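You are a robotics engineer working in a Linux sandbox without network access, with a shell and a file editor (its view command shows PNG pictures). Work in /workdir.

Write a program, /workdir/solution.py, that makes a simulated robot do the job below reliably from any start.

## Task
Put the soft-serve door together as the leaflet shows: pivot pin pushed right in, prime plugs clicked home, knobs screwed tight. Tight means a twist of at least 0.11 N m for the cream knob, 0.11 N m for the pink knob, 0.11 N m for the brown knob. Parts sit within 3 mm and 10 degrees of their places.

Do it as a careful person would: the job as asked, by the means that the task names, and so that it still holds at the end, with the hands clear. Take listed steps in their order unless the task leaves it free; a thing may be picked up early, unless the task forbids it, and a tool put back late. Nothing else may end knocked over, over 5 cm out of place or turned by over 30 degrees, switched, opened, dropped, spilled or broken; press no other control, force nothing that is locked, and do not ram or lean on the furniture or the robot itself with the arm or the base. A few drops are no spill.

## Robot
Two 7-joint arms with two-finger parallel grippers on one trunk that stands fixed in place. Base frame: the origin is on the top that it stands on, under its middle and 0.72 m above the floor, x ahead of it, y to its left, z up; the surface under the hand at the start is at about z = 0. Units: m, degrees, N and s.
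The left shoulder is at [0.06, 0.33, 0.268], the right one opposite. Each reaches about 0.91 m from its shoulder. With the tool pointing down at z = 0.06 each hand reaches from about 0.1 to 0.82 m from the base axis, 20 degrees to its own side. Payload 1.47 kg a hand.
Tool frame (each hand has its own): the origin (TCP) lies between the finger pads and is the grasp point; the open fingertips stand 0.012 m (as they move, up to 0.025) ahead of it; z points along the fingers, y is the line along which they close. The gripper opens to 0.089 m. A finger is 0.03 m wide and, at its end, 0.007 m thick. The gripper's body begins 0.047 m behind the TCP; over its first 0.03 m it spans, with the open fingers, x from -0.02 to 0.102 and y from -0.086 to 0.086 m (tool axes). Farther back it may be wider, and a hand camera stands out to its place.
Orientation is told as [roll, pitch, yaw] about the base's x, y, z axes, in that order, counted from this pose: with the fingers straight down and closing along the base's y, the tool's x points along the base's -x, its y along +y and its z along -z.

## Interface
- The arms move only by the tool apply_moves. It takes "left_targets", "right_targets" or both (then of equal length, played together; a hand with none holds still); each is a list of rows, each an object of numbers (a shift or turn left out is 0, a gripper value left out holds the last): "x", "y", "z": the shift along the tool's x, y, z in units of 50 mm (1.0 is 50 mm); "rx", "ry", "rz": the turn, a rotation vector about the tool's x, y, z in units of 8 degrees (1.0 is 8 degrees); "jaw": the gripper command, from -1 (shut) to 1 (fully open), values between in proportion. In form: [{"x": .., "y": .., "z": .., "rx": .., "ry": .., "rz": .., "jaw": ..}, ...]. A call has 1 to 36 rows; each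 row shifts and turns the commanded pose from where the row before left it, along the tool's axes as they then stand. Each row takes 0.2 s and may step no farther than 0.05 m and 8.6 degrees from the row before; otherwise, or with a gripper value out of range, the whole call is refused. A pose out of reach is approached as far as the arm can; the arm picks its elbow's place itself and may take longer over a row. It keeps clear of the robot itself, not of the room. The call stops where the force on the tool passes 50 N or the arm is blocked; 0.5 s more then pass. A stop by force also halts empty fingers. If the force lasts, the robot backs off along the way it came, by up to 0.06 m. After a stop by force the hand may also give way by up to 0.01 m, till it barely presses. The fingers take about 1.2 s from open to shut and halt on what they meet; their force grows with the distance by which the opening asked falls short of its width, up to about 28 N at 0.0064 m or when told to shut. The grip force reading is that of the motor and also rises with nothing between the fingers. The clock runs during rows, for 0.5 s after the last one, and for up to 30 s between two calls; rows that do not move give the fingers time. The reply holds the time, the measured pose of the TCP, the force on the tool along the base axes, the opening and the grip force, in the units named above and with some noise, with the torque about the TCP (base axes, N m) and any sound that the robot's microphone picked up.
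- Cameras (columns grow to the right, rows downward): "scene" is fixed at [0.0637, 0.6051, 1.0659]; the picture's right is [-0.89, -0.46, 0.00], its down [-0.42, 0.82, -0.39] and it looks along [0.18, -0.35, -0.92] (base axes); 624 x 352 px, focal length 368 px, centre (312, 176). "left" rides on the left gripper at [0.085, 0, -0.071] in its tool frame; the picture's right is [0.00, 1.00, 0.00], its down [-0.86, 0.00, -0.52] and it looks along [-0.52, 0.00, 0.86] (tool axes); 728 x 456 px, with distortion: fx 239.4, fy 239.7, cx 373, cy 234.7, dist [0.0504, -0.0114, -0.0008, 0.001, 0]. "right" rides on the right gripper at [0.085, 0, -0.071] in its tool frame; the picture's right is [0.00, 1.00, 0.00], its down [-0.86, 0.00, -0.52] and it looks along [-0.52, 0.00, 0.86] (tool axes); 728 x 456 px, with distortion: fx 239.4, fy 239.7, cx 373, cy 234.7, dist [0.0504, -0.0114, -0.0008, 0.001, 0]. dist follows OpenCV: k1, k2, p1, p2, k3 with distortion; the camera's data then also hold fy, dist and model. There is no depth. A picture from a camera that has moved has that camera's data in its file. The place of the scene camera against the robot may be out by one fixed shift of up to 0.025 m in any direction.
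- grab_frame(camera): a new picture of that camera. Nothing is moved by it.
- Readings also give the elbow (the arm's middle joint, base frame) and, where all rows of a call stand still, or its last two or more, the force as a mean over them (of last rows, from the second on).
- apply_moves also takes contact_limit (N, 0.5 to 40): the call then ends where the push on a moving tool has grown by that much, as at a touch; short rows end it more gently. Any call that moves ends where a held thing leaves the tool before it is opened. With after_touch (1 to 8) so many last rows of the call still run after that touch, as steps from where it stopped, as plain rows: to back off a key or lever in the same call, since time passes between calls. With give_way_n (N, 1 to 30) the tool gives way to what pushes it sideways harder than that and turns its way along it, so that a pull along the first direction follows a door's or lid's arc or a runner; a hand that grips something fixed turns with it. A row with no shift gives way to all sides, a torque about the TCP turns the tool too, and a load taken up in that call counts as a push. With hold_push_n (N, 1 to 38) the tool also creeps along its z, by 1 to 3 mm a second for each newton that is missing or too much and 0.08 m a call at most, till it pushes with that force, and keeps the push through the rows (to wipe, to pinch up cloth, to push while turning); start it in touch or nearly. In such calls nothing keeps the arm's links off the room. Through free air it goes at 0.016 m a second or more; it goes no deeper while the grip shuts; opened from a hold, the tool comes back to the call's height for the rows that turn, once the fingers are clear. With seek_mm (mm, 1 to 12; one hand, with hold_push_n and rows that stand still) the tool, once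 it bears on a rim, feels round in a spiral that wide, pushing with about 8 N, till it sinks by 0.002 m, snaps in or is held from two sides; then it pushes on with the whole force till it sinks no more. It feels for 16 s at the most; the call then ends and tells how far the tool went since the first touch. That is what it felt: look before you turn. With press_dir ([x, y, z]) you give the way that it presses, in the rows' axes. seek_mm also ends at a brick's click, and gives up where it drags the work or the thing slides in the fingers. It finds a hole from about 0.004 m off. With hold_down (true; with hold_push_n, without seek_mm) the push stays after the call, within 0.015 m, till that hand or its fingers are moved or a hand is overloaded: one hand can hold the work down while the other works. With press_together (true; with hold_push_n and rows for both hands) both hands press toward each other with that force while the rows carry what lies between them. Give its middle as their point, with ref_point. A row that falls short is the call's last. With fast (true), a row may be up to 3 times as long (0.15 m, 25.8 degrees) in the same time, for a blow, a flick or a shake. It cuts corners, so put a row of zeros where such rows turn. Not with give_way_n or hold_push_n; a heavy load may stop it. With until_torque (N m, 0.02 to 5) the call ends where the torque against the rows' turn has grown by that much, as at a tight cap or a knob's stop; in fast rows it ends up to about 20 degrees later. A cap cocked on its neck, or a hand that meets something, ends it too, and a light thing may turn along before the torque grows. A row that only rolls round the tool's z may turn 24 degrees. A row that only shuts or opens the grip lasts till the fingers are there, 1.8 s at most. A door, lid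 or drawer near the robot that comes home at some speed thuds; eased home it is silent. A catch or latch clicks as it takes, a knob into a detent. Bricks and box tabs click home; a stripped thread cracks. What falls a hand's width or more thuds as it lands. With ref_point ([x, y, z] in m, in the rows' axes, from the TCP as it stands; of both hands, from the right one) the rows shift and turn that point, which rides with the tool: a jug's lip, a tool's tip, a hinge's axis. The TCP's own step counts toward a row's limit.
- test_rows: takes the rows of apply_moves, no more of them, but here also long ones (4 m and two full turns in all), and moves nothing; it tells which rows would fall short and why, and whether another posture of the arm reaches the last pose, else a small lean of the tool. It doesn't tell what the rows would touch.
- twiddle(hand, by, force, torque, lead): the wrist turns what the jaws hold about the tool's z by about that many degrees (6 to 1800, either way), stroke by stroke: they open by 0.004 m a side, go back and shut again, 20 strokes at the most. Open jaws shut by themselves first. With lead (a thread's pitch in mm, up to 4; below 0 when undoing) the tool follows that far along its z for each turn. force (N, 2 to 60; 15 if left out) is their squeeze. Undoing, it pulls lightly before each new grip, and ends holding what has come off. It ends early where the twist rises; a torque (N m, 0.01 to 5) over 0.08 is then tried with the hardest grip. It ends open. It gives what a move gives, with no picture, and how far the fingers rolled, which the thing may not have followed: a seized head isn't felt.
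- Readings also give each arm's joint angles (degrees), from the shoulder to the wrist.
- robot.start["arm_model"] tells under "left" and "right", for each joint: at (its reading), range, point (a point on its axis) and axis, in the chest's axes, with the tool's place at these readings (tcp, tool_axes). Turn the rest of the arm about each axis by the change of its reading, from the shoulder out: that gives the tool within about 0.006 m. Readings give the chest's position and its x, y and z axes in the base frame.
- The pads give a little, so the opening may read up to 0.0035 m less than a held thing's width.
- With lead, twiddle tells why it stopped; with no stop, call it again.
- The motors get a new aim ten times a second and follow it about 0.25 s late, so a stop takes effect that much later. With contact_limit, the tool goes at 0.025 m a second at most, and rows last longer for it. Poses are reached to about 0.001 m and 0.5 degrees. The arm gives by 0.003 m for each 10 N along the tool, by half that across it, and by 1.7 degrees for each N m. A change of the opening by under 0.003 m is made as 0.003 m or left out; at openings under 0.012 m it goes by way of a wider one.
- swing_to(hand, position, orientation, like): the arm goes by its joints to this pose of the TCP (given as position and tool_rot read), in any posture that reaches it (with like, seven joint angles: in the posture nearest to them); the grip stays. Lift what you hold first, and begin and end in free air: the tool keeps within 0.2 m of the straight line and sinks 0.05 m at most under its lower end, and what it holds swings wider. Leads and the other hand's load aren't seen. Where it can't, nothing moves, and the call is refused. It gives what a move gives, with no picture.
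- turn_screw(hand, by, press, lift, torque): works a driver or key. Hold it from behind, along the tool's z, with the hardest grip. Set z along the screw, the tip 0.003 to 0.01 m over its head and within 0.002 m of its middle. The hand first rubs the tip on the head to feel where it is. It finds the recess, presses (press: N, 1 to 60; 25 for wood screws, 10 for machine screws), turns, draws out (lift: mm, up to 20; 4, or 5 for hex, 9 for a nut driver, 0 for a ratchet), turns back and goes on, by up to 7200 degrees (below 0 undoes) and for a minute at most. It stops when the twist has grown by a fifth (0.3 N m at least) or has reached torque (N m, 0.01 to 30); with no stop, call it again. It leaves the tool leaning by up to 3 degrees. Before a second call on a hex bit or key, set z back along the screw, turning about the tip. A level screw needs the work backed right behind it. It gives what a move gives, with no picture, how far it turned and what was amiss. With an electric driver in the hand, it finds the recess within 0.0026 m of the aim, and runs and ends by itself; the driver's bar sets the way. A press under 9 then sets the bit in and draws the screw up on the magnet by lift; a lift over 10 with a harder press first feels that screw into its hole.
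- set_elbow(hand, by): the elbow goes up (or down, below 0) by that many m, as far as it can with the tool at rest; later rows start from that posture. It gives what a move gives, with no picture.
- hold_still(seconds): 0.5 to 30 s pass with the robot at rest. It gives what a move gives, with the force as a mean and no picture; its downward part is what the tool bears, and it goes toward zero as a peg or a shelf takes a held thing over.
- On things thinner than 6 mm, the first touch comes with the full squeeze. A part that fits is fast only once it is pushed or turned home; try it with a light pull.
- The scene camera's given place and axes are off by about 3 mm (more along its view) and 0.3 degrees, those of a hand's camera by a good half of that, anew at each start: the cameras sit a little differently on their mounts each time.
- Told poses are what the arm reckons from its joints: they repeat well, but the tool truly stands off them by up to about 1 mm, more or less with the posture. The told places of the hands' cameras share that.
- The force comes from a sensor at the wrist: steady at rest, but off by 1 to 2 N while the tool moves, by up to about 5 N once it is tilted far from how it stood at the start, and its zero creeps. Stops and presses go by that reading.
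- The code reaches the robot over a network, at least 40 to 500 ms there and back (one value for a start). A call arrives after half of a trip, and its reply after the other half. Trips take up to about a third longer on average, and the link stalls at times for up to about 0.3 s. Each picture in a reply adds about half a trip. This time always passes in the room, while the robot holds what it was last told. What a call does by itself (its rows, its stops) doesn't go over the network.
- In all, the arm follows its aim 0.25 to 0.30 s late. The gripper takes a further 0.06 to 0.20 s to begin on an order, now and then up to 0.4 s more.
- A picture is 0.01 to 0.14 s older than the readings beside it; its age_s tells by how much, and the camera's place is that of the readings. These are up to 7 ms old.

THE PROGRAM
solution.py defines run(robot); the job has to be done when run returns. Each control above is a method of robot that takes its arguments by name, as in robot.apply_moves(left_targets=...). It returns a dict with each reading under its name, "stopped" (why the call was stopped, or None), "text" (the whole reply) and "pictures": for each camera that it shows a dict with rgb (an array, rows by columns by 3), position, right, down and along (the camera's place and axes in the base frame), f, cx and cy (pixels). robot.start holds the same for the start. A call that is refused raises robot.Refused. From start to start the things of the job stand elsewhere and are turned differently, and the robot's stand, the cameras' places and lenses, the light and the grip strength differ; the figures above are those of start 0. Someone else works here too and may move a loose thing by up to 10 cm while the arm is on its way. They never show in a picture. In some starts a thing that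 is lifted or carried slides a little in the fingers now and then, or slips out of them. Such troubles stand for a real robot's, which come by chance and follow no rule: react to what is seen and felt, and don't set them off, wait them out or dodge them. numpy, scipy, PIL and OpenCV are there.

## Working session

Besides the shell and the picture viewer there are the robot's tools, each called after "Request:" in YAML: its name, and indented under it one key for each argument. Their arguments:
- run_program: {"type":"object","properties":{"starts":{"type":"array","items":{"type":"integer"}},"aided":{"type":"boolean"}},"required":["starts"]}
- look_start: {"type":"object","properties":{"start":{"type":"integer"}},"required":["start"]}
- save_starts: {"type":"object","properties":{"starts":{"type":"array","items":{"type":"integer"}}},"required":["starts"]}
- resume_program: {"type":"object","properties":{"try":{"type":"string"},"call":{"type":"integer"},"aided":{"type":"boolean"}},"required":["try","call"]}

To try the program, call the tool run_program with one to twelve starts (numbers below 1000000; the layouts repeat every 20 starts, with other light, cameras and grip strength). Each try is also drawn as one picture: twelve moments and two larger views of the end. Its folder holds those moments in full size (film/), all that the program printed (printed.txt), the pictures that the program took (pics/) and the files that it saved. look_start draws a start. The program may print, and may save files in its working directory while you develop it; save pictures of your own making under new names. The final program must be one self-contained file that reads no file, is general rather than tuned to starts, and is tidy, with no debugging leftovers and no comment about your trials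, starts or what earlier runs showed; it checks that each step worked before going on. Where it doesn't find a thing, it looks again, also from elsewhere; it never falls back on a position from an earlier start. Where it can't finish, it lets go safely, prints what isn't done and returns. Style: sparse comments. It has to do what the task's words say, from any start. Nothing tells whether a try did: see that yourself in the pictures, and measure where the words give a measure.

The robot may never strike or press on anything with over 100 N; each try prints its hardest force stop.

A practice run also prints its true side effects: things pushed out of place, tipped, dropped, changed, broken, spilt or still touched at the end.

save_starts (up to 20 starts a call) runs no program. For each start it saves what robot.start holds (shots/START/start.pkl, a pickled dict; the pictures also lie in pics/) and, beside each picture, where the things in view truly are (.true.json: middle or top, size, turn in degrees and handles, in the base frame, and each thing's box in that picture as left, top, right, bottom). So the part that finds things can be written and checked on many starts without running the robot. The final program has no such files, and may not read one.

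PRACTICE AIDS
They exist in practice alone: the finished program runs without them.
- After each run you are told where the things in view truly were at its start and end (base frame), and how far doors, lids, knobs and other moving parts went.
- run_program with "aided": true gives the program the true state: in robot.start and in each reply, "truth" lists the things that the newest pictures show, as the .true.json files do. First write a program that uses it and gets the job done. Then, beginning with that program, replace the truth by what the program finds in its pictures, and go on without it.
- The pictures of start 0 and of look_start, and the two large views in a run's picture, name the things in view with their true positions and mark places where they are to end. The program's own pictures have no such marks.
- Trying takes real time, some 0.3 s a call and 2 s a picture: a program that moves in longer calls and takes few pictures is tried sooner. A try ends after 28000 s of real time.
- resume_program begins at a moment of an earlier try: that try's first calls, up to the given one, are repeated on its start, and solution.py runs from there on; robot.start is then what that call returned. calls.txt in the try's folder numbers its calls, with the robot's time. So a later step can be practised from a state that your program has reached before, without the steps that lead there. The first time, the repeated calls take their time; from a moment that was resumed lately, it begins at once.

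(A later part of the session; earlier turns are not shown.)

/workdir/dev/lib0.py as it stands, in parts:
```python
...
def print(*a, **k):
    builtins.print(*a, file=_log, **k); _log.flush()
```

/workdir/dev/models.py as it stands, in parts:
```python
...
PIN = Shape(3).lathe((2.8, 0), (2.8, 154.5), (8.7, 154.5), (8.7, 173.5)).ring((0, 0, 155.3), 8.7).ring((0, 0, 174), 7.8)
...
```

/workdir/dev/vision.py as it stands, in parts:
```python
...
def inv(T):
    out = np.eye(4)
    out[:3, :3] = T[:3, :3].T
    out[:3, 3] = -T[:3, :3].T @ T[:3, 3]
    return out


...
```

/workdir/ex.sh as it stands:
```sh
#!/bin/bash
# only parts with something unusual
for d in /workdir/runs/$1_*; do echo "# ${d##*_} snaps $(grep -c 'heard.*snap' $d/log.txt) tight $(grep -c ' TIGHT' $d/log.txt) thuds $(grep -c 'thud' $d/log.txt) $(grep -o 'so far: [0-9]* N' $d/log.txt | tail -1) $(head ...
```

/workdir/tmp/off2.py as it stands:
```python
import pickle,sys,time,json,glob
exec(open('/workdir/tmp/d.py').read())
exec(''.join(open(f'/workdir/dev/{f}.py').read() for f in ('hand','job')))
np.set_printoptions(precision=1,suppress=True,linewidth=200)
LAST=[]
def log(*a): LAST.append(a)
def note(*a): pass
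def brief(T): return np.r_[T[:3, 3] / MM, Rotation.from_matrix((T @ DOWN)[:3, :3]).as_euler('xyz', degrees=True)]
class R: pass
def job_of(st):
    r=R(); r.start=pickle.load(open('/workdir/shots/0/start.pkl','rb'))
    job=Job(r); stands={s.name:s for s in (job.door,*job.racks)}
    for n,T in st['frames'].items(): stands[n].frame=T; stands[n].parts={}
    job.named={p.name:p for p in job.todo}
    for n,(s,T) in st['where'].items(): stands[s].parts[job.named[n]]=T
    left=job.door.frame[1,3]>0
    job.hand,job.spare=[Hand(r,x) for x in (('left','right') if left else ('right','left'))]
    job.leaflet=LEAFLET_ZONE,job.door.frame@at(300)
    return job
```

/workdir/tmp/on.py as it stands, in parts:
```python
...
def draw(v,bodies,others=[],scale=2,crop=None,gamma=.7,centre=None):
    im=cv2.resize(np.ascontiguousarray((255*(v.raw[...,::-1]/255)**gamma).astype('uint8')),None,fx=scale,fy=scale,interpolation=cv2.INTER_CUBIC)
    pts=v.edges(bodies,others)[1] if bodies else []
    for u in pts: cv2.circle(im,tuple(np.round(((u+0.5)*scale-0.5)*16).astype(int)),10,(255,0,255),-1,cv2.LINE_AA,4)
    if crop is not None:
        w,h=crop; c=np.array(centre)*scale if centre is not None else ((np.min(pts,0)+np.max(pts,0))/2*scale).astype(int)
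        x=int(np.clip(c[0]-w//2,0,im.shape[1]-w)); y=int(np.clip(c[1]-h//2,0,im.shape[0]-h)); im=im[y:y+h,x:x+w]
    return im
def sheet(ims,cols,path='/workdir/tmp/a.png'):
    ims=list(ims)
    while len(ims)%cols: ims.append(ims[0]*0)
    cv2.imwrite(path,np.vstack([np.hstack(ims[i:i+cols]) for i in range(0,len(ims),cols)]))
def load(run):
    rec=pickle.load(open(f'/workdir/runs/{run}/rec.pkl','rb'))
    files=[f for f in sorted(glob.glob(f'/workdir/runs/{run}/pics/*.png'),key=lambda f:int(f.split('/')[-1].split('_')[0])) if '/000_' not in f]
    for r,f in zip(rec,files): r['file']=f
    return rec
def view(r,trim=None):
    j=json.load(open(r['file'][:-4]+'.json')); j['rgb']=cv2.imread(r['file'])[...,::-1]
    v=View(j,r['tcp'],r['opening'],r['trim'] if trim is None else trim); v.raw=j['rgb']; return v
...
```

Request:
run_program:
  starts: [124,125,126,127,128,129,130,131,132,133,134,135]

```text
start 124: the program ran to its end; ended at 1569 s after 733 calls; force stops 0; side effects: none; picture: runs/053_start124/film.png
truly, at the start (base frame, m): spout seal middle [0.328, 0.641, 0.021], turned -89.0 degrees; spout liner middle [0.184, 0.578, 0.052], turned -112.0 degrees; draw valve middle [0.133, 0.599, 0.048], turned -112.0 degrees; spout seal middle [0.329, 0.586, 0.021], turned -89.0 degrees; spout liner middle [0.164, 0.527, 0.052], turned -112.0 degrees; draw valve middle [0.113, 0.548, 0.048], turned -112.0 degrees; spout seal middle [0.33, 0.531, 0.021], turned -89.0 degrees; spout liner middle [0.143, 0.476, 0.052], turned -112.0 degrees; draw valve middle [0.092, 0.497, 0.048], turned -112.0 degrees; draw lever middle [0.188, -0.083, 0.042], turned -80.0 degrees; pivot pin middle [0.287, -0.013, 0.032], turned 23.0 degrees;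 cream knob middle [0.232, -0.019, 0.039], turned -80.0 degrees; pink knob middle [0.242, -0.074, 0.039], turned -80.0 degrees; brown knob middle [0.223, 0.035, 0.039], turned -80.0 degrees; prime plug middle [0.077, 0.592, 0.039], turned -112.0 degrees; prime plug middle [0.056, 0.54, 0.039], turned -112.0 degrees
truly, at the end (base frame, m): spout seal middle [0.236, 0.305, 0.124], turned -87.0 degrees; spout liner middle [0.236, 0.305, 0.091], turned -92.0 degrees; draw valve middle [0.236, 0.304, 0.122], turned -92.0 degrees; draw lever middle [0.219, 0.305, 0.173], turned -91.0 degrees; spout seal middle [0.236, 0.25, 0.124], turned -88.0 degrees; spout liner middle [0.236, 0.249, 0.091], turned -91.0 degrees; draw valve middle [0.236, 0.249, 0.122], turned -93.0 degrees; draw lever middle [0.219, 0.25, 0.173], turned -92.0 degrees; spout liner middle [0.236, 0.195, 0.091], turned -154.0 degrees; draw valve middle [0.236, 0.194, 0.122], turned -94.0 degrees; draw lever middle [0.218, 0.195, 0.173], turned -91.0 degrees; pivot pin middle [0.203, 0.236, 0.147], turned 4.0 degrees; vanilla card middle [0.278, 0.305, 0.152], turned -90.0 degrees; chocolate card middle [0.278, 0.194, 0.152], turned -90.0 degrees; cream knob middle [0.203, 0.305, 0.221], turned -92.0 degrees; pink knob middle [0.203, 0.25, 0.221], turned -92.0 degrees

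start 125: the program ran to its end; ended at 1478 s after 737 calls; force stops 0; side effects: none; picture: runs/053_start125/film.png
truly, at the start (base frame, m): spout seal middle [0.384, 0.039, 0.021], turned -109.0 degrees; spout liner middle [0.215, 0.117, 0.052], turned -88.0 degrees; draw valve middle [0.16, 0.115, 0.048], turned -88.0 degrees; draw lever middle [0.192, -0.467, 0.042], turned -98.0 degrees; spout seal middle [0.366, -0.013, 0.021], turned -109.0 degrees; spout liner middle [0.217, 0.062, 0.052], turned -88.0 degrees; draw valve middle [0.162, 0.06, 0.048], turned -88.0 degrees; draw lever middle [0.184, -0.522, 0.042], turned -98.0 degrees; spout seal middle [0.348, -0.064, 0.021], turned -109.0 degrees; spout liner middle [0.219, 0.007, 0.052], turned -88.0 degrees; draw valve middle [0.164, 0.005, 0.048], turned -88.0 degrees; draw lever middle [0.176, -0.576, 0.042], turned -98.0 degrees; pivot pin middle [0.292, -0.541, 0.032], turned 5.0 degrees; vanilla card middle [0.108, -0.551, 0.045], turned -98.0 degrees; chocolate card middle [0.12, -0.472, 0.045], turned -98.0 degrees; cream knob middle [0.238, -0.53, 0.039], turned -98.0 degrees
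truly, at the end (base frame, m): spout seal middle [0.236, -0.195, 0.124], turned -90.0 degrees; spout liner middle [0.235, -0.196, 0.091], turned -90.0 degrees; draw valve middle [0.236, -0.196, 0.122], turned -92.0 degrees; draw lever middle [0.218, -0.196, 0.173], turned -92.0 degrees; spout seal middle [0.235, -0.25, 0.124], turned -75.0 degrees; spout liner middle [0.235, -0.251, 0.091], turned -91.0 degrees; draw valve middle [0.235, -0.251, 0.122], turned -93.0 degrees; draw lever middle [0.218, -0.251, 0.173], turned -92.0 degrees; spout seal middle [0.236, -0.305, 0.124], turned -90.0 degrees; spout liner middle [0.235, -0.306, 0.091], turned -90.0 degrees; draw valve middle [0.235, -0.306, 0.122], turned -91.0 degrees; draw lever middle [0.218, -0.305, 0.173], turned -92.0 degrees; pivot pin middle [0.203, -0.264, 0.147], turned 179.0 degrees; vanilla card middle [0.278, -0.195, 0.152], turned -90.0 degrees; chocolate card middle [0.278, -0.305, 0.152], turned -90.0 degrees; cream knob middle [0.203, -0.195, 0.221], turned -92.0 degrees

start 126: the program ran to its end; ended at 1417 s after 735 calls; force stops 0; side effects: none; picture: runs/053_start126/film.png
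truly, at the start (base frame, m): spout seal middle [0.275, 0.547, 0.021], turned -67.0 degrees; spout liner middle [0.164, 0.634, 0.052], turned -80.0 degrees; draw valve middle [0.11, 0.624, 0.048], turned -80.0 degrees; draw lever middle [0.165, 0.061, 0.042], turned -98.0 degrees; spout seal middle [0.296, 0.496, 0.021], turned -67.0 degrees; spout liner middle [0.174, 0.58, 0.052], turned -80.0 degrees; draw valve middle [0.119, 0.57, 0.048], turned -80.0 degrees; draw lever middle [0.157, 0.006, 0.042], turned -98.0 degrees; spout seal middle [0.318, 0.446, 0.021], turned -67.0 degrees; spout liner middle [0.183, 0.526, 0.052], turned -80.0 degrees; draw valve middle [0.129, 0.516, 0.048], turned -80.0 degrees; draw lever middle [0.149, -0.048, 0.042], turned -98.0 degrees; pivot pin middle [0.265, -0.012, 0.032], turned 6.0 degrees; vanilla card middle [0.081, -0.023, 0.045], turned -98.0 degrees; chocolate card middle [0.093, 0.056, 0.045], turned -98.0 degrees; cream knob middle [0.211, -0.001, 0.039], turned -98.0 degrees
truly, at the end (base frame, m): spout seal middle [0.236, 0.304, 0.124], turned -90.0 degrees; spout liner middle [0.236, 0.305, 0.091], turned -90.0 degrees; draw valve middle [0.236, 0.304, 0.122], turned -91.0 degrees; draw lever middle [0.219, 0.305, 0.173], turned -90.0 degrees; spout seal middle [0.236, 0.249, 0.124], turned -91.0 degrees; spout liner middle [0.236, 0.25, 0.091], turned -93.0 degrees; draw valve middle [0.236, 0.249, 0.122], turned -93.0 degrees; draw lever middle [0.219, 0.249, 0.173], turned -92.0 degrees; spout seal middle [0.236, 0.195, 0.124], turned -91.0 degrees; spout liner middle [0.236, 0.195, 0.091], turned -92.0 degrees; draw valve middle [0.236, 0.194, 0.122], turned -92.0 degrees; draw lever middle [0.219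, 0.195, 0.173], turned -92.0 degrees; pivot pin middle [0.203, 0.236, 0.147], turned 1.0 degrees; vanilla card middle [0.278, 0.305, 0.152], turned -90.0 degrees; chocolate card middle [0.278, 0.194, 0.152], turned -90.0 degrees; cream knob middle [0.203, 0.305, 0.221], turned -90.0 degrees

start 127: the program ran to its end; ended at 1516 s after 748 calls; force stops 0; side effects: none; picture: runs/053_start127/film.png
truly, at the start (base frame, m): spout seal middle [0.377, 0.511, 0.021], turned -106.0 degrees; spout liner middle [0.223, 0.557, 0.052], turned -127.0 degrees; draw valve middle [0.18, 0.59, 0.048], turned -127.0 degrees; draw lever middle [0.194, -0.051, 0.042], turned -59.0 degrees; spout seal middle [0.362, 0.459, 0.021], turned -106.0 degrees; spout liner middle [0.19, 0.513, 0.052], turned -127.0 degrees; draw valve middle [0.146, 0.546, 0.048], turned -127.0 degrees; draw lever middle [0.222, -0.098, 0.042], turned -59.0 degrees; spout seal middle [0.347, 0.406, 0.021], turned -106.0 degrees; spout liner middle [0.157, 0.469, 0.052], turned -127.0 degrees; draw valve middle [0.113, 0.502, 0.048], turned -127.0 degrees; draw lever middle [0.251, -0.145, 0.042], turned -59.0 degrees; pivot pin middle [0.318, -0.043, 0.032], turned 45.0 degrees; vanilla card middle [0.183, -0.168, 0.045], turned -59.0 degrees; chocolate card middle [0.141, -0.1, 0.045], turned -59.0 degrees; cream knob middle [0.269, -0.069, 0.039], turned -59.0 degrees
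truly, at the end (base frame, m): spout seal middle [0.235, 0.305, 0.124], turned -91.0 degrees; spout liner middle [0.236, 0.305, 0.091], turned -72.0 degrees; draw valve middle [0.236, 0.304, 0.122], turned -94.0 degrees; draw lever middle [0.219, 0.305, 0.173], turned -92.0 degrees; spout seal middle [0.235, 0.249, 0.124], turned -90.0 degrees; spout liner middle [0.236, 0.25, 0.091], turned -78.0 degrees; draw valve middle [0.236, 0.249, 0.122], turned -94.0 degrees; draw lever middle [0.219, 0.249, 0.173], turned -92.0 degrees; spout seal middle [0.236, 0.194, 0.124], turned -92.0 degrees; spout liner middle [0.236, 0.195, 0.091], turned -153.0 degrees; draw valve middle [0.236, 0.194, 0.122], turned -93.0 degrees; draw lever middle [0.219, 0.195, 0.173], turned -90.0 degrees; pivot pin middle [0.203, 0.237, 0.147], turned 52.0 degrees; vanilla card middle [0.278, 0.305, 0.152], turned -90.0 degrees; chocolate card middle [0.278, 0.194, 0.152], turned -90.0 degrees; cream knob middle [0.203, 0.305, 0.221], turned -92.0 degrees

start 128: the program ran to its end; ended at 1548 s after 739 calls; force stops 0; side effects: none; picture: runs/053_start128/film.png
truly, at the start (base frame, m): spout seal middle [0.384, 0.522, 0.021], turned -95.0 degrees; spout liner middle [0.125, 0.579, 0.052], turned -89.0 degrees; draw valve middle [0.07, 0.578, 0.048], turned -89.0 degrees; draw lever middle [0.23, -0.028, 0.042], turned -88.0 degrees; spout seal middle [0.379, 0.467, 0.021], turned -95.0 degrees; spout liner middle [0.126, 0.524, 0.052], turned -89.0 degrees; draw valve middle [0.071, 0.523, 0.048], turned -89.0 degrees; draw lever middle [0.233, -0.083, 0.042], turned -88.0 degrees; spout seal middle [0.375, 0.412, 0.021], turned -95.0 degrees; spout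 liner middle [0.127, 0.469, 0.052], turned -89.0 degrees; draw valve middle [0.072, 0.468, 0.048], turned -89.0 degrees; draw lever middle [0.235, -0.138, 0.042], turned -88.0 degrees; pivot pin middle [0.342, -0.082, 0.032], turned 16.0 degrees; vanilla card middle [0.164, -0.126, 0.045], turned -88.0 degrees; chocolate card middle [0.161, -0.046, 0.045], turned -88.0 degrees; cream knob middle [0.287, -0.081, 0.039], turned -88.0 degrees
truly, at the end (base frame, m): spout seal middle [0.236, 0.305, 0.124], turned -98.0 degrees; spout liner middle [0.235, 0.305, 0.091], turned -86.0 degrees; draw valve middle [0.236, 0.304, 0.122], turned -93.0 degrees; draw lever middle [0.218, 0.305, 0.173], turned -91.0 degrees; spout seal middle [0.235, 0.249, 0.124], turned -93.0 degrees; spout liner middle [0.236, 0.25, 0.091], turned -92.0 degrees; draw valve middle [0.236, 0.249, 0.122], turned -93.0 degrees; draw lever middle [0.219, 0.25, 0.173], turned -91.0 degrees; spout seal middle [0.235, 0.195, 0.124], turned -92.0 degrees; spout liner middle [0.236, 0.195, 0.091], turned -120.0 degrees; draw valve middle [0.236, 0.194, 0.122], turned -93.0 degrees; draw lever middle [0.218, 0.195, 0.173], turned -92.0 degrees; pivot pin middle [0.203, 0.237, 0.147], turned 177.0 degrees; vanilla card middle [0.278, 0.305, 0.152], turned -90.0 degrees; chocolate card middle [0.278, 0.196, 0.152], turned -90.0 degrees; cream knob middle [0.203, 0.305, 0.221], turned -91.0 degrees

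start 129: the program ran to its end; ended at 1440 s after 742 calls; force stops 0; side effects: none; picture: runs/053_start129/film.png
truly, at the start (base frame, m): spout seal middle [0.369, 0.079, 0.021], turned -85.0 degrees; spout liner middle [0.224, 0.051, 0.052], turned -104.0 degrees; draw valve middle [0.17, 0.065, 0.048], turned -104.0 degrees; draw lever middle [0.181, -0.512, 0.042], turned -88.0 degrees; spout seal middle [0.373, 0.024, 0.021], turned -85.0 degrees; spout liner middle [0.21, -0.002, 0.052], turned -104.0 degrees; draw valve middle [0.157, 0.011, 0.048], turned -104.0 degrees; draw lever middle [0.183, -0.567, 0.042], turned -88.0 degrees; spout seal middle [0.378, -0.031, 0.021], turned -85.0 degrees; spout liner middle [0.197, -0.056, 0.052], turned -104.0 degrees; draw valve middle [0.143, -0.042, 0.048], turned -104.0 degrees; draw lever middle [0.186, -0.622, 0.042], turned -88.0 degrees; pivot pin middle [0.293, -0.565, 0.032], turned 16.0 degrees; vanilla card middle [0.115, -0.61, 0.045], turned -88.0 degrees; chocolate card middle [0.111, -0.53, 0.045], turned -88.0 degrees; cream knob middle [0.238, -0.565, 0.039], turned -88.0 degrees
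truly, at the end (base frame, m): spout seal middle [0.236, -0.195, 0.124], turned -94.0 degrees; spout liner middle [0.236, -0.195, 0.091], turned -91.0 degrees; draw valve middle [0.236, -0.196, 0.122], turned -94.0 degrees; draw lever middle [0.218, -0.195, 0.173], turned -91.0 degrees; spout seal middle [0.236, -0.25, 0.124], turned -91.0 degrees; spout liner middle [0.236, -0.25, 0.091], turned -92.0 degrees; draw valve middle [0.236, -0.251, 0.122], turned -92.0 degrees; draw lever middle [0.218, -0.25, 0.173], turned -91.0 degrees; spout seal middle [0.236, -0.305, 0.124], turned -88.0 degrees; spout liner middle [0.236, -0.305, 0.091], turned -92.0 degrees; draw valve middle [0.236, -0.306, 0.122], turned -92.0 degrees; draw lever middle [0.218, -0.305, 0.173], turned -91.0 degrees; pivot pin middle [0.203, -0.264, 0.147], turned 143.0 degrees; vanilla card middle [0.278, -0.195, 0.152], turned -90.0 degrees; chocolate card middle [0.277, -0.305, 0.152], turned -90.0 degrees; cream knob middle [0.203, -0.195, 0.221], turned -90.0 degrees

start 130: the program ran to its end; ended at 1528 s after 728 calls; force stops 0; side effects: none; picture: runs/053_start130/film.png
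truly, at the start (base frame, m): spout seal middle [0.337, 0.565, 0.021], turned -104.0 degrees; spout liner middle [0.213, 0.56, 0.052], turned -109.0 degrees; draw valve middle [0.161, 0.578, 0.048], turned -109.0 degrees; draw lever middle [0.291, -0.029, 0.042], turned -116.0 degrees; spout seal middle [0.324, 0.512, 0.021], turned -104.0 degrees; spout liner middle [0.195, 0.508, 0.052], turned -109.0 degrees; draw valve middle [0.143, 0.526, 0.048], turned -109.0 degrees; draw lever middle [0.268, -0.079, 0.042], turned -116.0 degrees; spout seal middle [0.311, 0.459, 0.021], turned -104.0 degrees; spout liner middle [0.178, 0.456, 0.052], turned -109.0 degrees; draw valve middle [0.126, 0.474, 0.048], turned -109.0 degrees; draw lever middle [0.244, -0.128, 0.042], turned -116.0 degrees; pivot pin middle [0.365, -0.129, 0.032], turned -12.0 degrees; vanilla card middle [0.187, -0.084, 0.045], turned -116.0 degrees; chocolate card middle [0.221, -0.012, 0.045], turned -116.0 degrees; cream knob middle [0.317, -0.102, 0.039], turned -116.0 degrees
truly, at the end (base frame, m): spout seal middle [0.236, 0.304, 0.124], turned -92.0 degrees; spout liner middle [0.236, 0.305, 0.091], turned -92.0 degrees; draw valve middle [0.236, 0.304, 0.122], turned -94.0 degrees; draw lever middle [0.218, 0.305, 0.173], turned -91.0 degrees; spout seal middle [0.235, 0.249, 0.124], turned -93.0 degrees; spout liner middle [0.236, 0.25, 0.091], turned -92.0 degrees; draw valve middle [0.236, 0.249, 0.122], turned -93.0 degrees; draw lever middle [0.219, 0.25, 0.173], turned -92.0 degrees; spout seal middle [0.236, 0.195, 0.124], turned -91.0 degrees; spout liner middle [0.236, 0.195, 0.091], turned -123.0 degrees; draw valve middle [0.236, 0.194, 0.122], turned -93.0 degrees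; draw lever middle [0.219, 0.195, 0.173], turned -91.0 degrees; pivot pin middle [0.203, 0.236, 0.147], turned 41.0 degrees; vanilla card middle [0.278, 0.305, 0.152], turned -90.0 degrees; chocolate card middle [0.278, 0.195, 0.152], turned -90.0 degrees; cream knob middle [0.203, 0.305, 0.221], turned -91.0 degrees

start 131: the program ran to its end; ended at 1436 s after 734 calls; force stops 0; side effects: none; picture: runs/053_start131/film.png
truly, at the start (base frame, m): spout seal middle [0.334, 0.102, 0.021], turned -94.0 degrees; spout liner middle [0.239, 0.134, 0.052], turned -93.0 degrees; draw lever middle [0.154, -0.511, 0.042], turned -90.0 degrees; spout seal middle [0.33, 0.047, 0.021], turned -94.0 degrees; spout liner middle [0.237, 0.079, 0.052], turned -93.0 degrees; draw lever middle [0.154, -0.566, 0.042], turned -90.0 degrees; spout seal middle [0.327, -0.008, 0.021], turned -94.0 degrees; spout liner middle [0.234, 0.024, 0.052], turned -93.0 degrees; draw lever middle [0.154, -0.621, 0.042], turned -90.0 degrees; pivot pin middle [0.264, -0.569, 0.032], turned 14.0 degrees; vanilla card middle [0.084, -0.606, 0.045], turned -90.0 degrees; chocolate card middle [0.084, -0.526, 0.045], turned -90.0 degrees; cream knob middle [0.209, -0.566, 0.039], turned -90.0 degrees; pink knob middle [0.209, -0.621, 0.039], turned -90.0 degrees; brown knob middle [0.209, -0.511, 0.039], turned -90.0 degrees; seal rest middle [0.33, 0.047, 0.01], turned -94.0 degrees
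truly, at the end (base frame, m): spout seal middle [0.235, -0.195, 0.124], turned -90.0 degrees; spout liner middle [0.235, -0.195, 0.091], turned -79.0 degrees; draw valve middle [0.236, -0.196, 0.122], turned -94.0 degrees; draw lever middle [0.219, -0.195, 0.173], turned -90.0 degrees; spout seal middle [0.235, -0.251, 0.124], turned -92.0 degrees; spout liner middle [0.235, -0.25, 0.091], turned -92.0 degrees; draw valve middle [0.236, -0.251, 0.122], turned -94.0 degrees; draw lever middle [0.218, -0.25, 0.173], turned -91.0 degrees; spout seal middle [0.236, -0.305, 0.124], turned -90.0 degrees; spout liner middle [0.235, -0.305, 0.091], turned -91.0 degrees; draw valve middle [0.236, -0.306, 0.122], turned -92.0 degrees; draw lever middle [0.218, -0.305, 0.173], turned -91.0 degrees; pivot pin middle [0.203, -0.264, 0.147], turned 177.0 degrees; vanilla card middle [0.278, -0.195, 0.152], turned -90.0 degrees; chocolate card middle [0.278, -0.306, 0.152], turned -90.0 degrees; cream knob middle [0.203, -0.195, 0.221], turned -91.0 degrees

start 132: the program ran to its end; ended at 1695 s after 829 calls; force stops 0; side effects: none; picture: runs/053_start132/film.png
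truly, at the start (base frame, m): spout seal middle [0.325, 0.109, 0.021], turned -84.0 degrees; spout liner middle [0.237, 0.13, 0.052], turned -102.0 degrees; draw valve middle [0.183, 0.141, 0.048], turned -102.0 degrees; draw lever middle [0.285, -0.44, 0.042], turned -92.0 degrees; spout seal middle [0.331, 0.055, 0.021], turned -84.0 degrees; spout liner middle [0.225, 0.076, 0.052], turned -102.0 degrees; draw valve middle [0.171, 0.088, 0.048], turned -102.0 degrees; draw lever middle [0.283, -0.495, 0.042], turned -92.0 degrees; spout seal middle [0.337, 0.0, 0.021], turned -84.0 degrees; spout liner middle [0.214, 0.022, 0.052], turned -102.0 degrees; draw valve middle [0.16, 0.034, 0.048], turned -102.0 degrees; draw lever middle [0.282, -0.55, 0.042], turned -92.0 degrees; pivot pin middle [0.393, -0.501, 0.032], turned 12.0 degrees; vanilla card middle [0.212, -0.533, 0.045], turned -92.0 degrees; chocolate card middle [0.214, -0.453, 0.045], turned -92.0 degrees; cream knob middle [0.338, -0.497, 0.039], turned -92.0 degrees
truly, at the end (base frame, m): spout seal middle [0.235, -0.195, 0.124], turned -90.0 degrees; spout liner middle [0.235, -0.196, 0.091], turned -90.0 degrees; draw valve middle [0.236, -0.196, 0.122], turned -91.0 degrees; draw lever middle [0.219, -0.195, 0.173], turned -91.0 degrees; spout seal middle [0.235, -0.25, 0.124], turned -94.0 degrees; spout liner middle [0.235, -0.251, 0.091], turned -89.0 degrees; draw valve middle [0.235, -0.251, 0.122], turned -93.0 degrees; draw lever middle [0.218, -0.25, 0.173], turned -91.0 degrees; spout seal middle [0.235, -0.305, 0.124], turned -88.0 degrees; spout liner middle [0.235, -0.306, 0.091], turned -90.0 degrees; draw valve middle [0.235, -0.306, 0.122], turned -94.0 degrees; draw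 lever middle [0.218, -0.305, 0.173], turned -91.0 degrees; pivot pin middle [0.203, -0.265, 0.147], turned 180.0 degrees; vanilla card middle [0.278, -0.196, 0.152], turned -90.0 degrees; chocolate card middle [0.277, -0.306, 0.152], turned -90.0 degrees; cream knob middle [0.203, -0.195, 0.221], turned -92.0 degrees

start 133: the program ran to its end; ended at 2718 s after 1575 calls; force stops 0; side effects: none; picture: runs/053_start133/film.png
truly, at the start (base frame, m): spout seal middle [0.34, 0.02, 0.021], turned -58.0 degrees; spout liner middle [0.203, 0.113, 0.052], turned -84.0 degrees; draw valve middle [0.149, 0.108, 0.048], turned -84.0 degrees; draw lever middle [0.25, -0.505, 0.042], turned -76.0 degrees; spout seal middle [0.369, -0.027, 0.021], turned -58.0 degrees; spout liner middle [0.209, 0.058, 0.052], turned -84.0 degrees; draw valve middle [0.154, 0.053, 0.048], turned -84.0 degrees; draw lever middle [0.264, -0.558, 0.042], turned -76.0 degrees; spout seal middle [0.399, -0.074, 0.021], turned -58.0 degrees; spout liner middle [0.214, 0.004, 0.052], turned -84.0 degrees; draw valve middle [0.16, -0.002, 0.048], turned -84.0 degrees; draw lever middle [0.277, -0.612, 0.042], turned -76.0 degrees; pivot pin middle [0.37, -0.535, 0.032], turned 28.0 degrees; vanilla card middle [0.205, -0.614, 0.045], turned -76.0 degrees; chocolate card middle [0.185, -0.537, 0.045], turned -76.0 degrees; cream knob middle [0.316, -0.545, 0.039], turned -76.0 degrees
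truly, at the end (base frame, m): spout seal middle [0.235, -0.194, 0.124], turned -91.0 degrees; spout liner middle [0.235, -0.195, 0.091], turned 165.0 degrees; draw valve middle [0.236, -0.194, 0.122], turned -90.0 degrees; draw lever middle [0.219, -0.194, 0.173], turned -91.0 degrees; spout seal middle [0.235, -0.249, 0.124], turned -90.0 degrees; spout liner middle [0.235, -0.25, 0.091], turned -92.0 degrees; draw valve middle [0.236, -0.249, 0.122], turned -90.0 degrees; draw lever middle [0.218, -0.25, 0.173], turned -90.0 degrees; spout seal middle [0.236, -0.305, 0.124], turned -90.0 degrees; spout liner middle [0.236, -0.305, 0.091], turned -90.0 degrees; draw valve middle [0.236, -0.305, 0.122], turned -90.0 degrees; draw lever middle [0.218, -0.306, 0.173], turned -90.0 degrees; pivot pin middle [0.203, -0.344, 0.087], turned 64.0 degrees; vanilla card middle [0.205, -0.614, 0.045], turned -76.0 degrees; chocolate card middle [0.185, -0.537, 0.045], turned -76.0 degrees; cream knob middle [0.316, -0.545, 0.039], turned -76.0 degrees
Stopped before the pivot pin was fitted: it was not found again.
Not done: pivot pin, vanilla card, chocolate card, left plug, right plug, cream knob, pink knob, brown knob

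start 134: the program ran to its end; ended at 2445 s after 1321 calls; force stops 0; side effects: none; picture: runs/053_start134/film.png
truly, at the start (base frame, m): spout seal middle [0.327, 0.18, 0.021], turned -89.0 degrees; spout liner middle [0.189, 0.196, 0.052], turned -71.0 degrees; draw valve middle [0.136, 0.178, 0.048], turned -71.0 degrees; draw lever middle [0.209, -0.424, 0.042], turned -71.0 degrees; spout seal middle [0.327, 0.125, 0.021], turned -89.0 degrees; spout liner middle [0.206, 0.144, 0.052], turned -71.0 degrees; draw valve middle [0.154, 0.126, 0.048], turned -71.0 degrees; draw lever middle [0.227, -0.476, 0.042], turned -71.0 degrees; spout seal middle [0.328, 0.07, 0.021], turned -89.0 degrees; spout liner middle [0.224, 0.091, 0.052], turned -71.0 degrees; draw valve middle [0.172, 0.074, 0.048], turned -71.0 degrees; draw lever middle [0.245, -0.528, 0.042], turned -71.0 degrees; pivot pin middle [0.332, -0.444, 0.032], turned 33.0 degrees; vanilla card middle [0.173, -0.537, 0.045], turned -71.0 degrees; chocolate card middle [0.148, -0.461, 0.045], turned -71.0 degrees; cream knob middle [0.279, -0.459, 0.039], turned -71.0 degrees
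truly, at the end (base frame, m): spout seal middle [0.236, -0.096, 0.124], turned -93.0 degrees; spout liner middle [0.236, -0.095, 0.091], turned -62.0 degrees; draw valve middle [0.236, -0.096, 0.122], turned -93.0 degrees; draw lever middle [0.219, -0.095, 0.173], turned -92.0 degrees; spout seal middle [0.235, -0.151, 0.124], turned -89.0 degrees; spout liner middle [0.235, -0.15, 0.091], turned -92.0 degrees; draw valve middle [0.236, -0.151, 0.122], turned -91.0 degrees; draw lever middle [0.218, -0.15, 0.173], turned -91.0 degrees; spout seal middle [0.235, -0.206, 0.124], turned -89.0 degrees; spout liner middle [0.235, -0.206, 0.091], turned -89.0 degrees; draw valve middle [0.236, -0.206, 0.122], turned -93.0 degrees; draw lever middle [0.218, -0.205, 0.173], turned -92.0 degrees; pivot pin middle [0.203, -0.164, 0.147], turned 180.0 degrees; vanilla card middle [0.277, -0.095, 0.152], turned -90.0 degrees; chocolate card middle [0.278, -0.206, 0.152], turned -90.0 degrees; cream knob middle [0.203, -0.095, 0.221], turned -94.0 degrees

start 135: the program ran to its end; ended at 1537 s after 731 calls; force stops 0; side effects: none; picture: runs/053_start135/film.png
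truly, at the start (base frame, m): spout seal middle [0.334, 0.545, 0.021], turned -107.0 degrees; spout liner middle [0.109, 0.588, 0.052], turned -82.0 degrees; draw valve middle [0.054, 0.58, 0.048], turned -82.0 degrees; draw lever middle [0.259, 0.005, 0.042], turned -83.0 degrees; spout seal middle [0.318, 0.492, 0.021], turned -107.0 degrees; spout liner middle [0.117, 0.534, 0.052], turned -82.0 degrees; draw valve middle [0.062, 0.526, 0.048], turned -82.0 degrees; draw lever middle [0.266, -0.05, 0.042], turned -83.0 degrees; spout seal middle [0.303, 0.44, 0.021], turned -107.0 degrees; spout liner middle [0.125, 0.479, 0.052], turned -82.0 degrees; draw valve middle [0.07, 0.471, 0.048], turned -82.0 degrees; draw lever middle [0.272, -0.104, 0.042], turned -83.0 degrees; pivot pin middle [0.375, -0.04, 0.032], turned 20.0 degrees; vanilla card middle [0.2, -0.098, 0.045], turned -83.0 degrees; chocolate card middle [0.191, -0.018, 0.045], turned -83.0 degrees; cream knob middle [0.32, -0.043, 0.039], turned -83.0 degrees
truly, at the end (base frame, m): spout seal middle [0.235, 0.304, 0.124], turned -92.0 degrees; spout liner middle [0.236, 0.305, 0.091], turned -93.0 degrees; draw valve middle [0.236, 0.304, 0.122], turned -93.0 degrees; draw lever middle [0.218, 0.305, 0.173], turned -92.0 degrees; spout liner middle [0.235, 0.249, 0.091], turned -80.0 degrees; draw valve middle [0.236, 0.249, 0.122], turned -94.0 degrees; draw lever middle [0.219, 0.249, 0.173], turned -92.0 degrees; spout seal middle [0.236, 0.195, 0.124], turned -95.0 degrees; spout liner middle [0.236, 0.195, 0.091], turned -120.0 degrees; draw valve middle [0.236, 0.194, 0.122], turned -92.0 degrees; draw lever middle [0.219, 0.195, 0.173], turned -91.0 degrees; pivot pin middle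 [0.203, 0.237, 0.147], turned 180.0 degrees; vanilla card middle [0.279, 0.304, 0.152], turned -90.0 degrees; chocolate card middle [0.279, 0.194, 0.152], turned -90.0 degrees; cream knob middle [0.203, 0.305, 0.221], turned -92.0 degrees; pink knob middle [0.203, 0.25, 0.221], turned -92.0 degrees
```

```bash
cd /workdir; W=900 ./ex.sh 053; cat sm.sh
```

```text
# start124 snaps 2 tight 3 thuds 0  
# start125 snaps 2 tight 3 thuds 0  
# start126 snaps 2 tight 3 thuds 0  
# start127 snaps 2 tight 3 thuds 0  
# start128 snaps 2 tight 3 thuds 0  
l lever:|SLIDE 0 0 0 0 0 4 0.5 0.54 ok
m lever:|SLIDE 0 0 0 0 0 -5 0.41 0.51 ok
# start129 snaps 2 tight 3 thuds 0  
c card:L 17.6|SEEK 6.6|SEEK 6.7|GAUGE 6.8 False ok
# start130 snaps 2 tight 3 thuds 0  
# start131 snaps 2 tight 3 thuds 0  
# start132 snaps 2 tight 3 thuds 0  
l lever:SLIDE 0 0 0 0 0 -6 0.46 0.49 0.61|L 22.7|SEEK 16.1|SEEK 5.5|SEEK 5.8|L 1.9|SEEK 1.9|L 2.0|SEEK 2.0|L 1.7|SEEK 2.0|stuck|P home> 0 -6|L 2.1|C 0.8 284 -439 40 1 e ok
# start133 snaps 0 tight 0 thuds 0  Stopped before the pivot pin was fitted: it was not found again. 
l liner:|it slipped out of the fingers|C 0.79 203 115 51 7 e|P home 6 34 0 0|P home> 0 -8|L -0.7|C 0.76 204 114 52 0 e ok
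r lever:|SLIDE 0 0 0 0 0 5.5 0.46 0.51 ok
p pin:|L 80.9|GAUGE 0 True|L 1.9|PUSHED -12.8 0 0.6 -0.1 0.1 0 |S 8 0.21 0.16|it is not to be seen|C 0.25|G0.4|C 0.0|C 0.17|C 0.33|C 0.24|C 0.25|C 0.18|R|C 0.0|it was not found again|C 0.2|G0.4|C 0.0|C 0.35|C 0.0|C 0.31|C 0.68 203 -343 86 170 e|it lies where the fingers cannot take it|
p pin:C 0.16|G0.4|C 0.42 263 -235 125 87 e|C 0.3|C 0.08|C 0.22|C 0.04|C 0.02|C 0.0|R|C 0.0|it was not found again|C 0.18|G0.4|C 0.36|C 0.09|C 0.0|C 0.37|C 0.06|C 0.21|C 0.13|C 0.18|it was not found again|C 0.18|G0.4|C 0.0|C 0.25|C 0.33|C 0.0|C 0.22|it was not found again|C 0.22|G0.4|C 0.0|C 0.28|C 0.29|C 0.18|C 0.08|R|C 0.0|C 0.19|C 0.39 342 -636 11 90 e|it was not found again|C 0.23|G0.4|C 0.36|C 0.33|C 0.26|C 0.23|C 0.0|C 0.0|C 0.22|C 0.22|it was not found again|C 0.23|G0.4|C 0.33|C 0.3|C 0.35|C 0.0|C 0.35|it was not found again|TROUBLE it was not found again|
# start134 snaps 2 tight 3 thuds 1  
r lever:|L 15.6|SEEK 11.7|SEEK 10.4|SEEK 10.4|SLIDE 0 0 -20 0 0 0 0.44 0.6 0.46|L -3.5|S 19.5 0.39 0.08|it is not to be seen|C 0.2|R|G0.3|C 0.18|C 0.0|C 0.0|C 0.73 55 -218 23 94 e|P lie 6 11 -8 -39|P lie 2.5 11 -8 -39|it lies where the fingers cannot take it|
r lever:C 0.19|R|G0.4|C 0.27|C 0.28|C 0.72 55 -218 23 94 e|P lie 2.5 11 -8 -39|P lie 1 11 -8 -39|it lies where the fingers cannot take it|
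r lever:C 0.19|R|G0.3|C 0.0|C 0.25|C 0.44 262 -228 138 19 e|R|C 0.0|C 0.73 55 -218 23 94 e|P lie 1 11 -8 -39|it lies where the fingers cannot take it|
r lever:C 0.17|R|G0.3|C 0.28|C 0.28|C 0.28|C 0.71 55 -217 24 94 e|P lie 6 11 -8 -39|P lie 6 71 4 -30|the grip missed it|C 0.74 50 -220 22 94 e|P lie 6 71 5 -30|P lie> 0 -30|C 0.72 473 -551 22 95 e|P home 6 11 9 47|P home> 0 -48|L 8.8|SEEK 5.6|SEEK 3.0|C 0.77 244 -528 44 15 e|P home 6 11 0 0|P home> 0 -14|L -0.4|C 0.78 244 -528 40 1 e ok
# start135 snaps 2 tight 3 thuds 0  
#!/bin/bash
# one line per part: sm.sh 021_start8
grep -E '^[0-9]+ (PART|GRIP|HELD|SLIDE|LEFT|SEEK|STANDS|YAW|RED|TOUCH|REFUSED|DROP|CONFIRM|GUESSES|PLAN|GAUGE|PUSHED|PRESSED|TIGHT|TROUBLE|NOTE)' /workdir/runs/$1/log.txt | sed -E 's/array//g; s/np.float64//g; s/[][(),]//g; s/ +/ /g; s/\. / /g; s/-0 /0 /g; s/^[0-9]+ //; s/HELD high/H/; s/GRIP 0 0 0 [0-9.]+ 0 [0-9.]+ *//; s/^LEFT/L/; s/^STANDS/S/; s/ None//; s/\.0 / /g' | awk '/^PART/{printf "\n%s %s:",substr($2,1,1),$3; next} {printf "%s|",$0}' | cut -c1-${W:-300}; echo
```

```bash
cd /workdir; awk '/PART pivot pin/{p=1} p' runs/053_start133/log.txt | head -62 | sed -E 's/ q \[[^]]*\]//; s/ +/ /g' | cut -c1-190
```

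```text
721 PART pivot pin
721 GRIP [ 0. 0. 0. 8. 0. 69.]
723 move<rise [ 202.5 -304.9 329.5 -0.1 -0. -179.9] w 22.1 0.1 F [0.1, 0.3, 0.0] 
725 swing<travel<approach [ 374.3 -550.8 329.8 -0. 0.1 104. ] w 22.1 0.0 F [0.1, 0.1, 0.0] 
727 move<travel [ 374.5 -550.2 145.8 -0. 0.1 104.1] w 22.1 0.0 F [0.5, 0.3, 0.3] 
728 jaws<approach [ 374.1 -549.9 145.4 0. 0.2 104.1] w 22.1 0.1 F [0.5, 0.7, -0.3] 
728 picture 99
728 REFIT [ 0.1 -0.7 0.5 -0. -0. -0. ] [0.8, 712.0] [0.76, 177.0] at [ 349.4 -450.9 32.7 14.2] None
730 move<approach [ 374.8 -550.5 145.2 -0. 0.1 104.1] w 22.1 0.1 F [0.7, 0.6, -0.1] 
734 move<approach [ 374.6 -549.9 69.8 -0. 0.1 104.1] w 22.1 0.0 F [0.6, 0.2, 0.3] 
734 picture 100
734 REFIT [-0.2 0.9 -0.4 0. -0. -0.1] [0.75, 450.0] [0.65, 173.0] at [ 349.1 -450.2 32.3 14.1] None
736 move<approach [ 374.1 -549.6 69.8 -0. 0.1 104.1] w 22.1 0.1 F [0.6, 0.7, -0.1] 
739 move<approach [ 374.4 -549.9 45.1 -0. 0.1 104.1] w 22.1 0.1 F [0.1, 0.1, 0.3] 
740 jaws<take [ 374.3 -549.9 45.2 -0. 0.1 104.1] w 5.7 24.8 F [0.4, 0.6, 0.1] 
742 move<take [ 374. -549.7 65.2 0. 0.2 104.1] w 6.0 25.0 F [0.3, 0.2, -0.4] 
744 move<rise [ 374.1 -549.1 330.5 -0. 0.1 104.1] w 6.0 24.8 F [0.1, 0.0, -0.7] 
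746 swing<travel<insert [ 233. -442.5 330. 0.1 0.3 90.1] w 6.0 25.4 F [0.1, 0.1, -0.3] 
746 picture 101
748 move<insert [ 203.2 -442.3 200.3 0. 0.3 90.1] w 6.0 25.1 F [0.0, 0.3, -0.1] 
748 picture 102
751 move<insert [ 203.5 -442. 161. 0.1 0.3 90.1] w 6.0 24.6 F [-0.1, 0.1, 0.0] 
751 picture 103
753 move<insert [ 203.3 -438. 160.5 0.2 0.3 90.2] w 6.0 25.0 F [0.8, 0.3, -0.2] 
755 move<insert [ 203.4 -428.6 160.2 0.1 0.3 90.2] w 6.0 24.8 F [0.3, 0.3, -0.2] stopped in row 6 (right hand): CONTACT
755 LEFT 80.9
755 picture 104
757 move<insert [ 203.4 -443.3 160.1 0.1 0.3 90.1] w 6.0 24.6 F [0.2, 0.6, 0.0] 
758 move<insert [ 203.5 -442.9 190.2 0.1 0.2 90.1] w 6.0 25.3 F [0.5, 0.0, -0.3] 
760 move<insert [ 233.5 -442.4 329.9 0.1 0.2 90.1] w 6.0 25.2 F [0.3, 0.1, -0.2] 
760 picture 105
762 move<insert [ 203.5 -443.2 200.3 0. 0.2 90.1] w 6.0 24.9 F [0.5, 0.4, -0.2] 
762 picture 106
764 move<gauge [ 203. -426.1 203.5 0.1 0.2 90.1] w 6.0 24.7 F [0.6, 0.5, -0.6] 
772 move<gauge [ 203.3 -426.3 150.7 0.1 0.1 90.1] w 6.0 24.9 F [0.3, 0.0, -0.2] 
772 GAUGE 0 True
773 move<gauge [ 203. -425.8 161. 0. 0.2 90.1] w 6.0 24.7 F [0.0, 0.9, -0.5] 
774 move<insert [ 203.2 -446.4 161.2 0. 0.2 90.1] w 6.0 24.4 F [0.4, 0.5, -0.4] 
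776 move<insert [ 203.8 -443.2 159.8 0.1 0.2 90.2] w 6.0 24.5 F [0.1, 0.3, -0.3] 
776 picture 107
777 move<insert [ 203.4 -439.2 159.5 0.1 0.2 90.1] w 6.0 24.9 F [0.4, 0.3, -0.4] 
785 move<insert [ 202.9 -349.6 159.5 0.1 -0. 90.1] w 6.0 24.7 F [0.6, -1.1, 0.4] 
785 LEFT 1.9
787 jaws<insert [ 203. -349.6 159.4 0. 0.1 90.1] w 20.0 0.0 F [0.8, -0.1, 0.1] 
788 move<push_pin [ 203.6 -349.2 204.1 0. -0. 90.1] w 20.0 0.1 F [0.3, 0.2, 0.3] 
790 move<push_pin [ 203.4 -492.6 203.3 0.1 -0.3 90.1] w 20.0 0.0 F [0.8, 0.7, -0.3] 
791 jaws<push_pin [ 203.5 -492.7 203.8 0. -0. 90.1] w 0.0 21.3 F [0.5, 0.8, 0.3] 
794 move<push_pin [ 203.2 -492.1 163.9 0.1 -0. 90.1] w 0.0 21.3 F [0.1, 0.3, 0.3] 
802 move<push_pin [ 203.1 -352.5 163.9 0.1 0.1 90.1] w 0.0 20.6 F [0.3, -0.9, 0.1] 
802 PUSHED [-12.8 0. 0.6 -0.1 0.1 0. ]
803 move<push_pin [ 203.2 -362.1 163.6 0.1 -0.1 90.1] w 0.0 21.4 F [0.7, 0.3, 0.0] 
804 move<settle [ 203. -362.3 222. 0. -0. 90.1] w 0.0 20.4 F [0.5, 0.6, 0.2] 
808 move<settle [ 203.1 -350.6 221.6 -0.1 -0. -179.8] w 0.0 21.1 F [0.4, 0.5, -0.2] 
808 picture 108
808 STANDS 8.0 0.21 0.16 None
808 NOTE it is not to be seen
810 move<rise [ 202.6 -350.4 329.3 0. 0. -179.9] w 0.0 20.9 F [0.7, 0.4, 0.1] 
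812 jaws<retrieve [ 202.8 -350.6 329.1 -0.1 -0. -179.9] w 88.9 0.2 F [0.8, 0.5, 0.2] 
815 swing<travel<refind [ 308.4 -562.3 329.7 -0.3 -0.2 179.7] w 88.9 0.1 F [0.4, 0.4, -0.4] 
815 picture 109
815 FIND lever rack [ 248.7 -562.2 -0.7 14.2] [(np.float64(0.88), 415), (np.float64(0.88), 415), (np.float64(0.88), 415)]
819 swing<travel<close_ups [ 370.6 -533.9 330.4 0.2 -0. 76.5] w 88.9 0.0 F [0.4, 0.4, 0.1] 
```

```bash
cd /workdir; ls runs/053_start133/pics | sed -n '100,112p'; python3 - <<'E'
import cv2,glob,numpy as np
f=sorted(glob.glob('runs/053_start133/pics/*.png'))
f=[x for x in f if 'scene' not in x]
print(len(f), f[:4])
E
cat tmp/d.py | head -30; cat tmp/v1.py | head -30
```

```text
1114_right.png
1118_right.json
1118_right.png
1122_right.json
1122_right.png
1127_right.json
1127_right.png
112_right.json
112_right.png
1133_right.json
1133_right.png
1136_right.json
1136_right.png
361 ['runs/053_start133/pics/000_left.png', 'runs/053_start133/pics/000_right.png', 'runs/053_start133/pics/002_left.png', 'runs/053_start133/pics/005_right.png']
exec(open('/workdir/tmp/on.py').read())
RACK={'door':DOOR,'seal rack':SEAL_RACK,'valve rack':VALVE_RACK,'lever rack':LEVER_RACK}
def sets(run):
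    out=[];cur={}
    for r in load(run):
        if r['tag']=='over':
            cur[r['spot']]=r
            if 'state' in r: out.append(dict(views=cur,state=r['state'],lost=r.get('lost'))); cur={}
    return out
def bodies_of(state):
    F=state['frames']
    return [(RACK[n],T) for n,T in F.items()], {p:(SH[p.split()[-1]],F[s]@T) for p,(s,T) in state['where'].items()}
exec(open('/workdir/tmp/off2.py').read())
ims=[]
def show(run,part,pred,scale=2,k=0,n=1):
    R_=load(run); i=[i for i,r in enumerate(R_) if r.get('part')==part and 'share' in r and r['share'] and pred(r)][k]
    T=R_[i]['found']; sh=SH[part.split()[-1]]
    for r in R_[i-n+1:i+1]:
        v=view(r); ims.append(draw(v,[(sh,T)],scale=scale,crop=(310,300),centre=v.project(carry(T,[(0,0,.03)]))[0].astype(int)))
if sys.argv[0].endswith('v1.py'):
  show('052_start14','right liner',lambda r:r['share']>.5,n=2); show('052_start14','right liner',lambda r:.45<r['share']<.5)
  show('052_start30','left lever',lambda r:r['share']>.5)
  show('052_start21','vanilla card',lambda r:r['share']>.54,k=0); show('052_start21','vanilla card',lambda r:r['share']>.66,k=0); show('052_start21','vanilla card',lambda r:r['share']>.66,k=1)
  R_=[r for r in load('052_start21') if r['tag']=='over' and r['spot']==(260,-300)]; v=view(R_[-1]); ims.append(draw(v,[],scale=2,crop=(310,300),centre=v.project(np.array([[.053,-.112,0]]))[0].astype(int)))
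  sheet(ims,4)
```

```bash
cd /workdir; cat tmp/on.py; cat > tmp/v2.py <<'E'
exec(open('/workdir/tmp/off2.py').read())
R_=load('053_start133'); ims=[]
for i in (101,102,103,104,106,107):
    r=R_[i]; v=view(r); g=R_[102]['grip']
    ims.append(draw(v,[(PIN,v.tool@inv(g))],scale=2,crop=(420,420),centre=(373,270)))
sheet(ims,3)
E
python3 tmp/v2.py
```

```text
import pickle, json, glob, time, re
for f in ('head','vision','models','search'): exec(open(f'/workdir/dev/{f}.py').read())
np.set_printoptions(precision=2,suppress=True,linewidth=170)
def recview(r,trim=np.eye(4)):
    v=View(r['pic'],r['position'],r['opening']*1000,trim); v.raw=r['pic']['rgb']; return v
def flat(T): return np.r_[T[:3,3]*1000,heading(T)]
def draw(v,bodies,others=[],scale=2,crop=None,gamma=.7,centre=None):
    im=cv2.resize(np.ascontiguousarray((255*(v.raw[...,::-1]/255)**gamma).astype('uint8')),None,fx=scale,fy=scale,interpolation=cv2.INTER_CUBIC)
    pts=v.edges(bodies,others)[1] if bodies else []
    for u in pts: cv2.circle(im,tuple(np.round(((u+0.5)*scale-0.5)*16).astype(int)),10,(255,0,255),-1,cv2.LINE_AA,4)
    if crop is not None:
        w,h=crop; c=np.array(centre)*scale if centre is not None else ((np.min(pts,0)+np.max(pts,0))/2*scale).astype(int)
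        x=int(np.clip(c[0]-w//2,0,im.shape[1]-w)); y=int(np.clip(c[1]-h//2,0,im.shape[0]-h)); im=im[y:y+h,x:x+w]
    return im
def sheet(ims,cols,path='/workdir/tmp/a.png'):
    ims=list(ims)
    while len(ims)%cols: ims.append(ims[0]*0)
    cv2.imwrite(path,np.vstack([np.hstack(ims[i:i+cols]) for i in range(0,len(ims),cols)]))
def load(run):
    rec=pickle.load(open(f'/workdir/runs/{run}/rec.pkl','rb'))
    files=[f for f in sorted(glob.glob(f'/workdir/runs/{run}/pics/*.png'),key=lambda f:int(f.split('/')[-1].split('_')[0])) if '/000_' not in f]
    for r,f in zip(rec,files): r['file']=f
    return rec
def view(r,trim=None):
    j=json.load(open(r['file'][:-4]+'.json')); j['rgb']=cv2.imread(r['file'])[...,::-1]
    v=View(j,r['tcp'],r['opening'],r['trim'] if trim is None else trim); v.raw=j['rgb']; return v
SH=dict(seal=SEAL,liner=LINER,valve=VALVE,lever=LEVER,pin=PIN,card=CARD,plug=PLUG,knob=KNOB)
```

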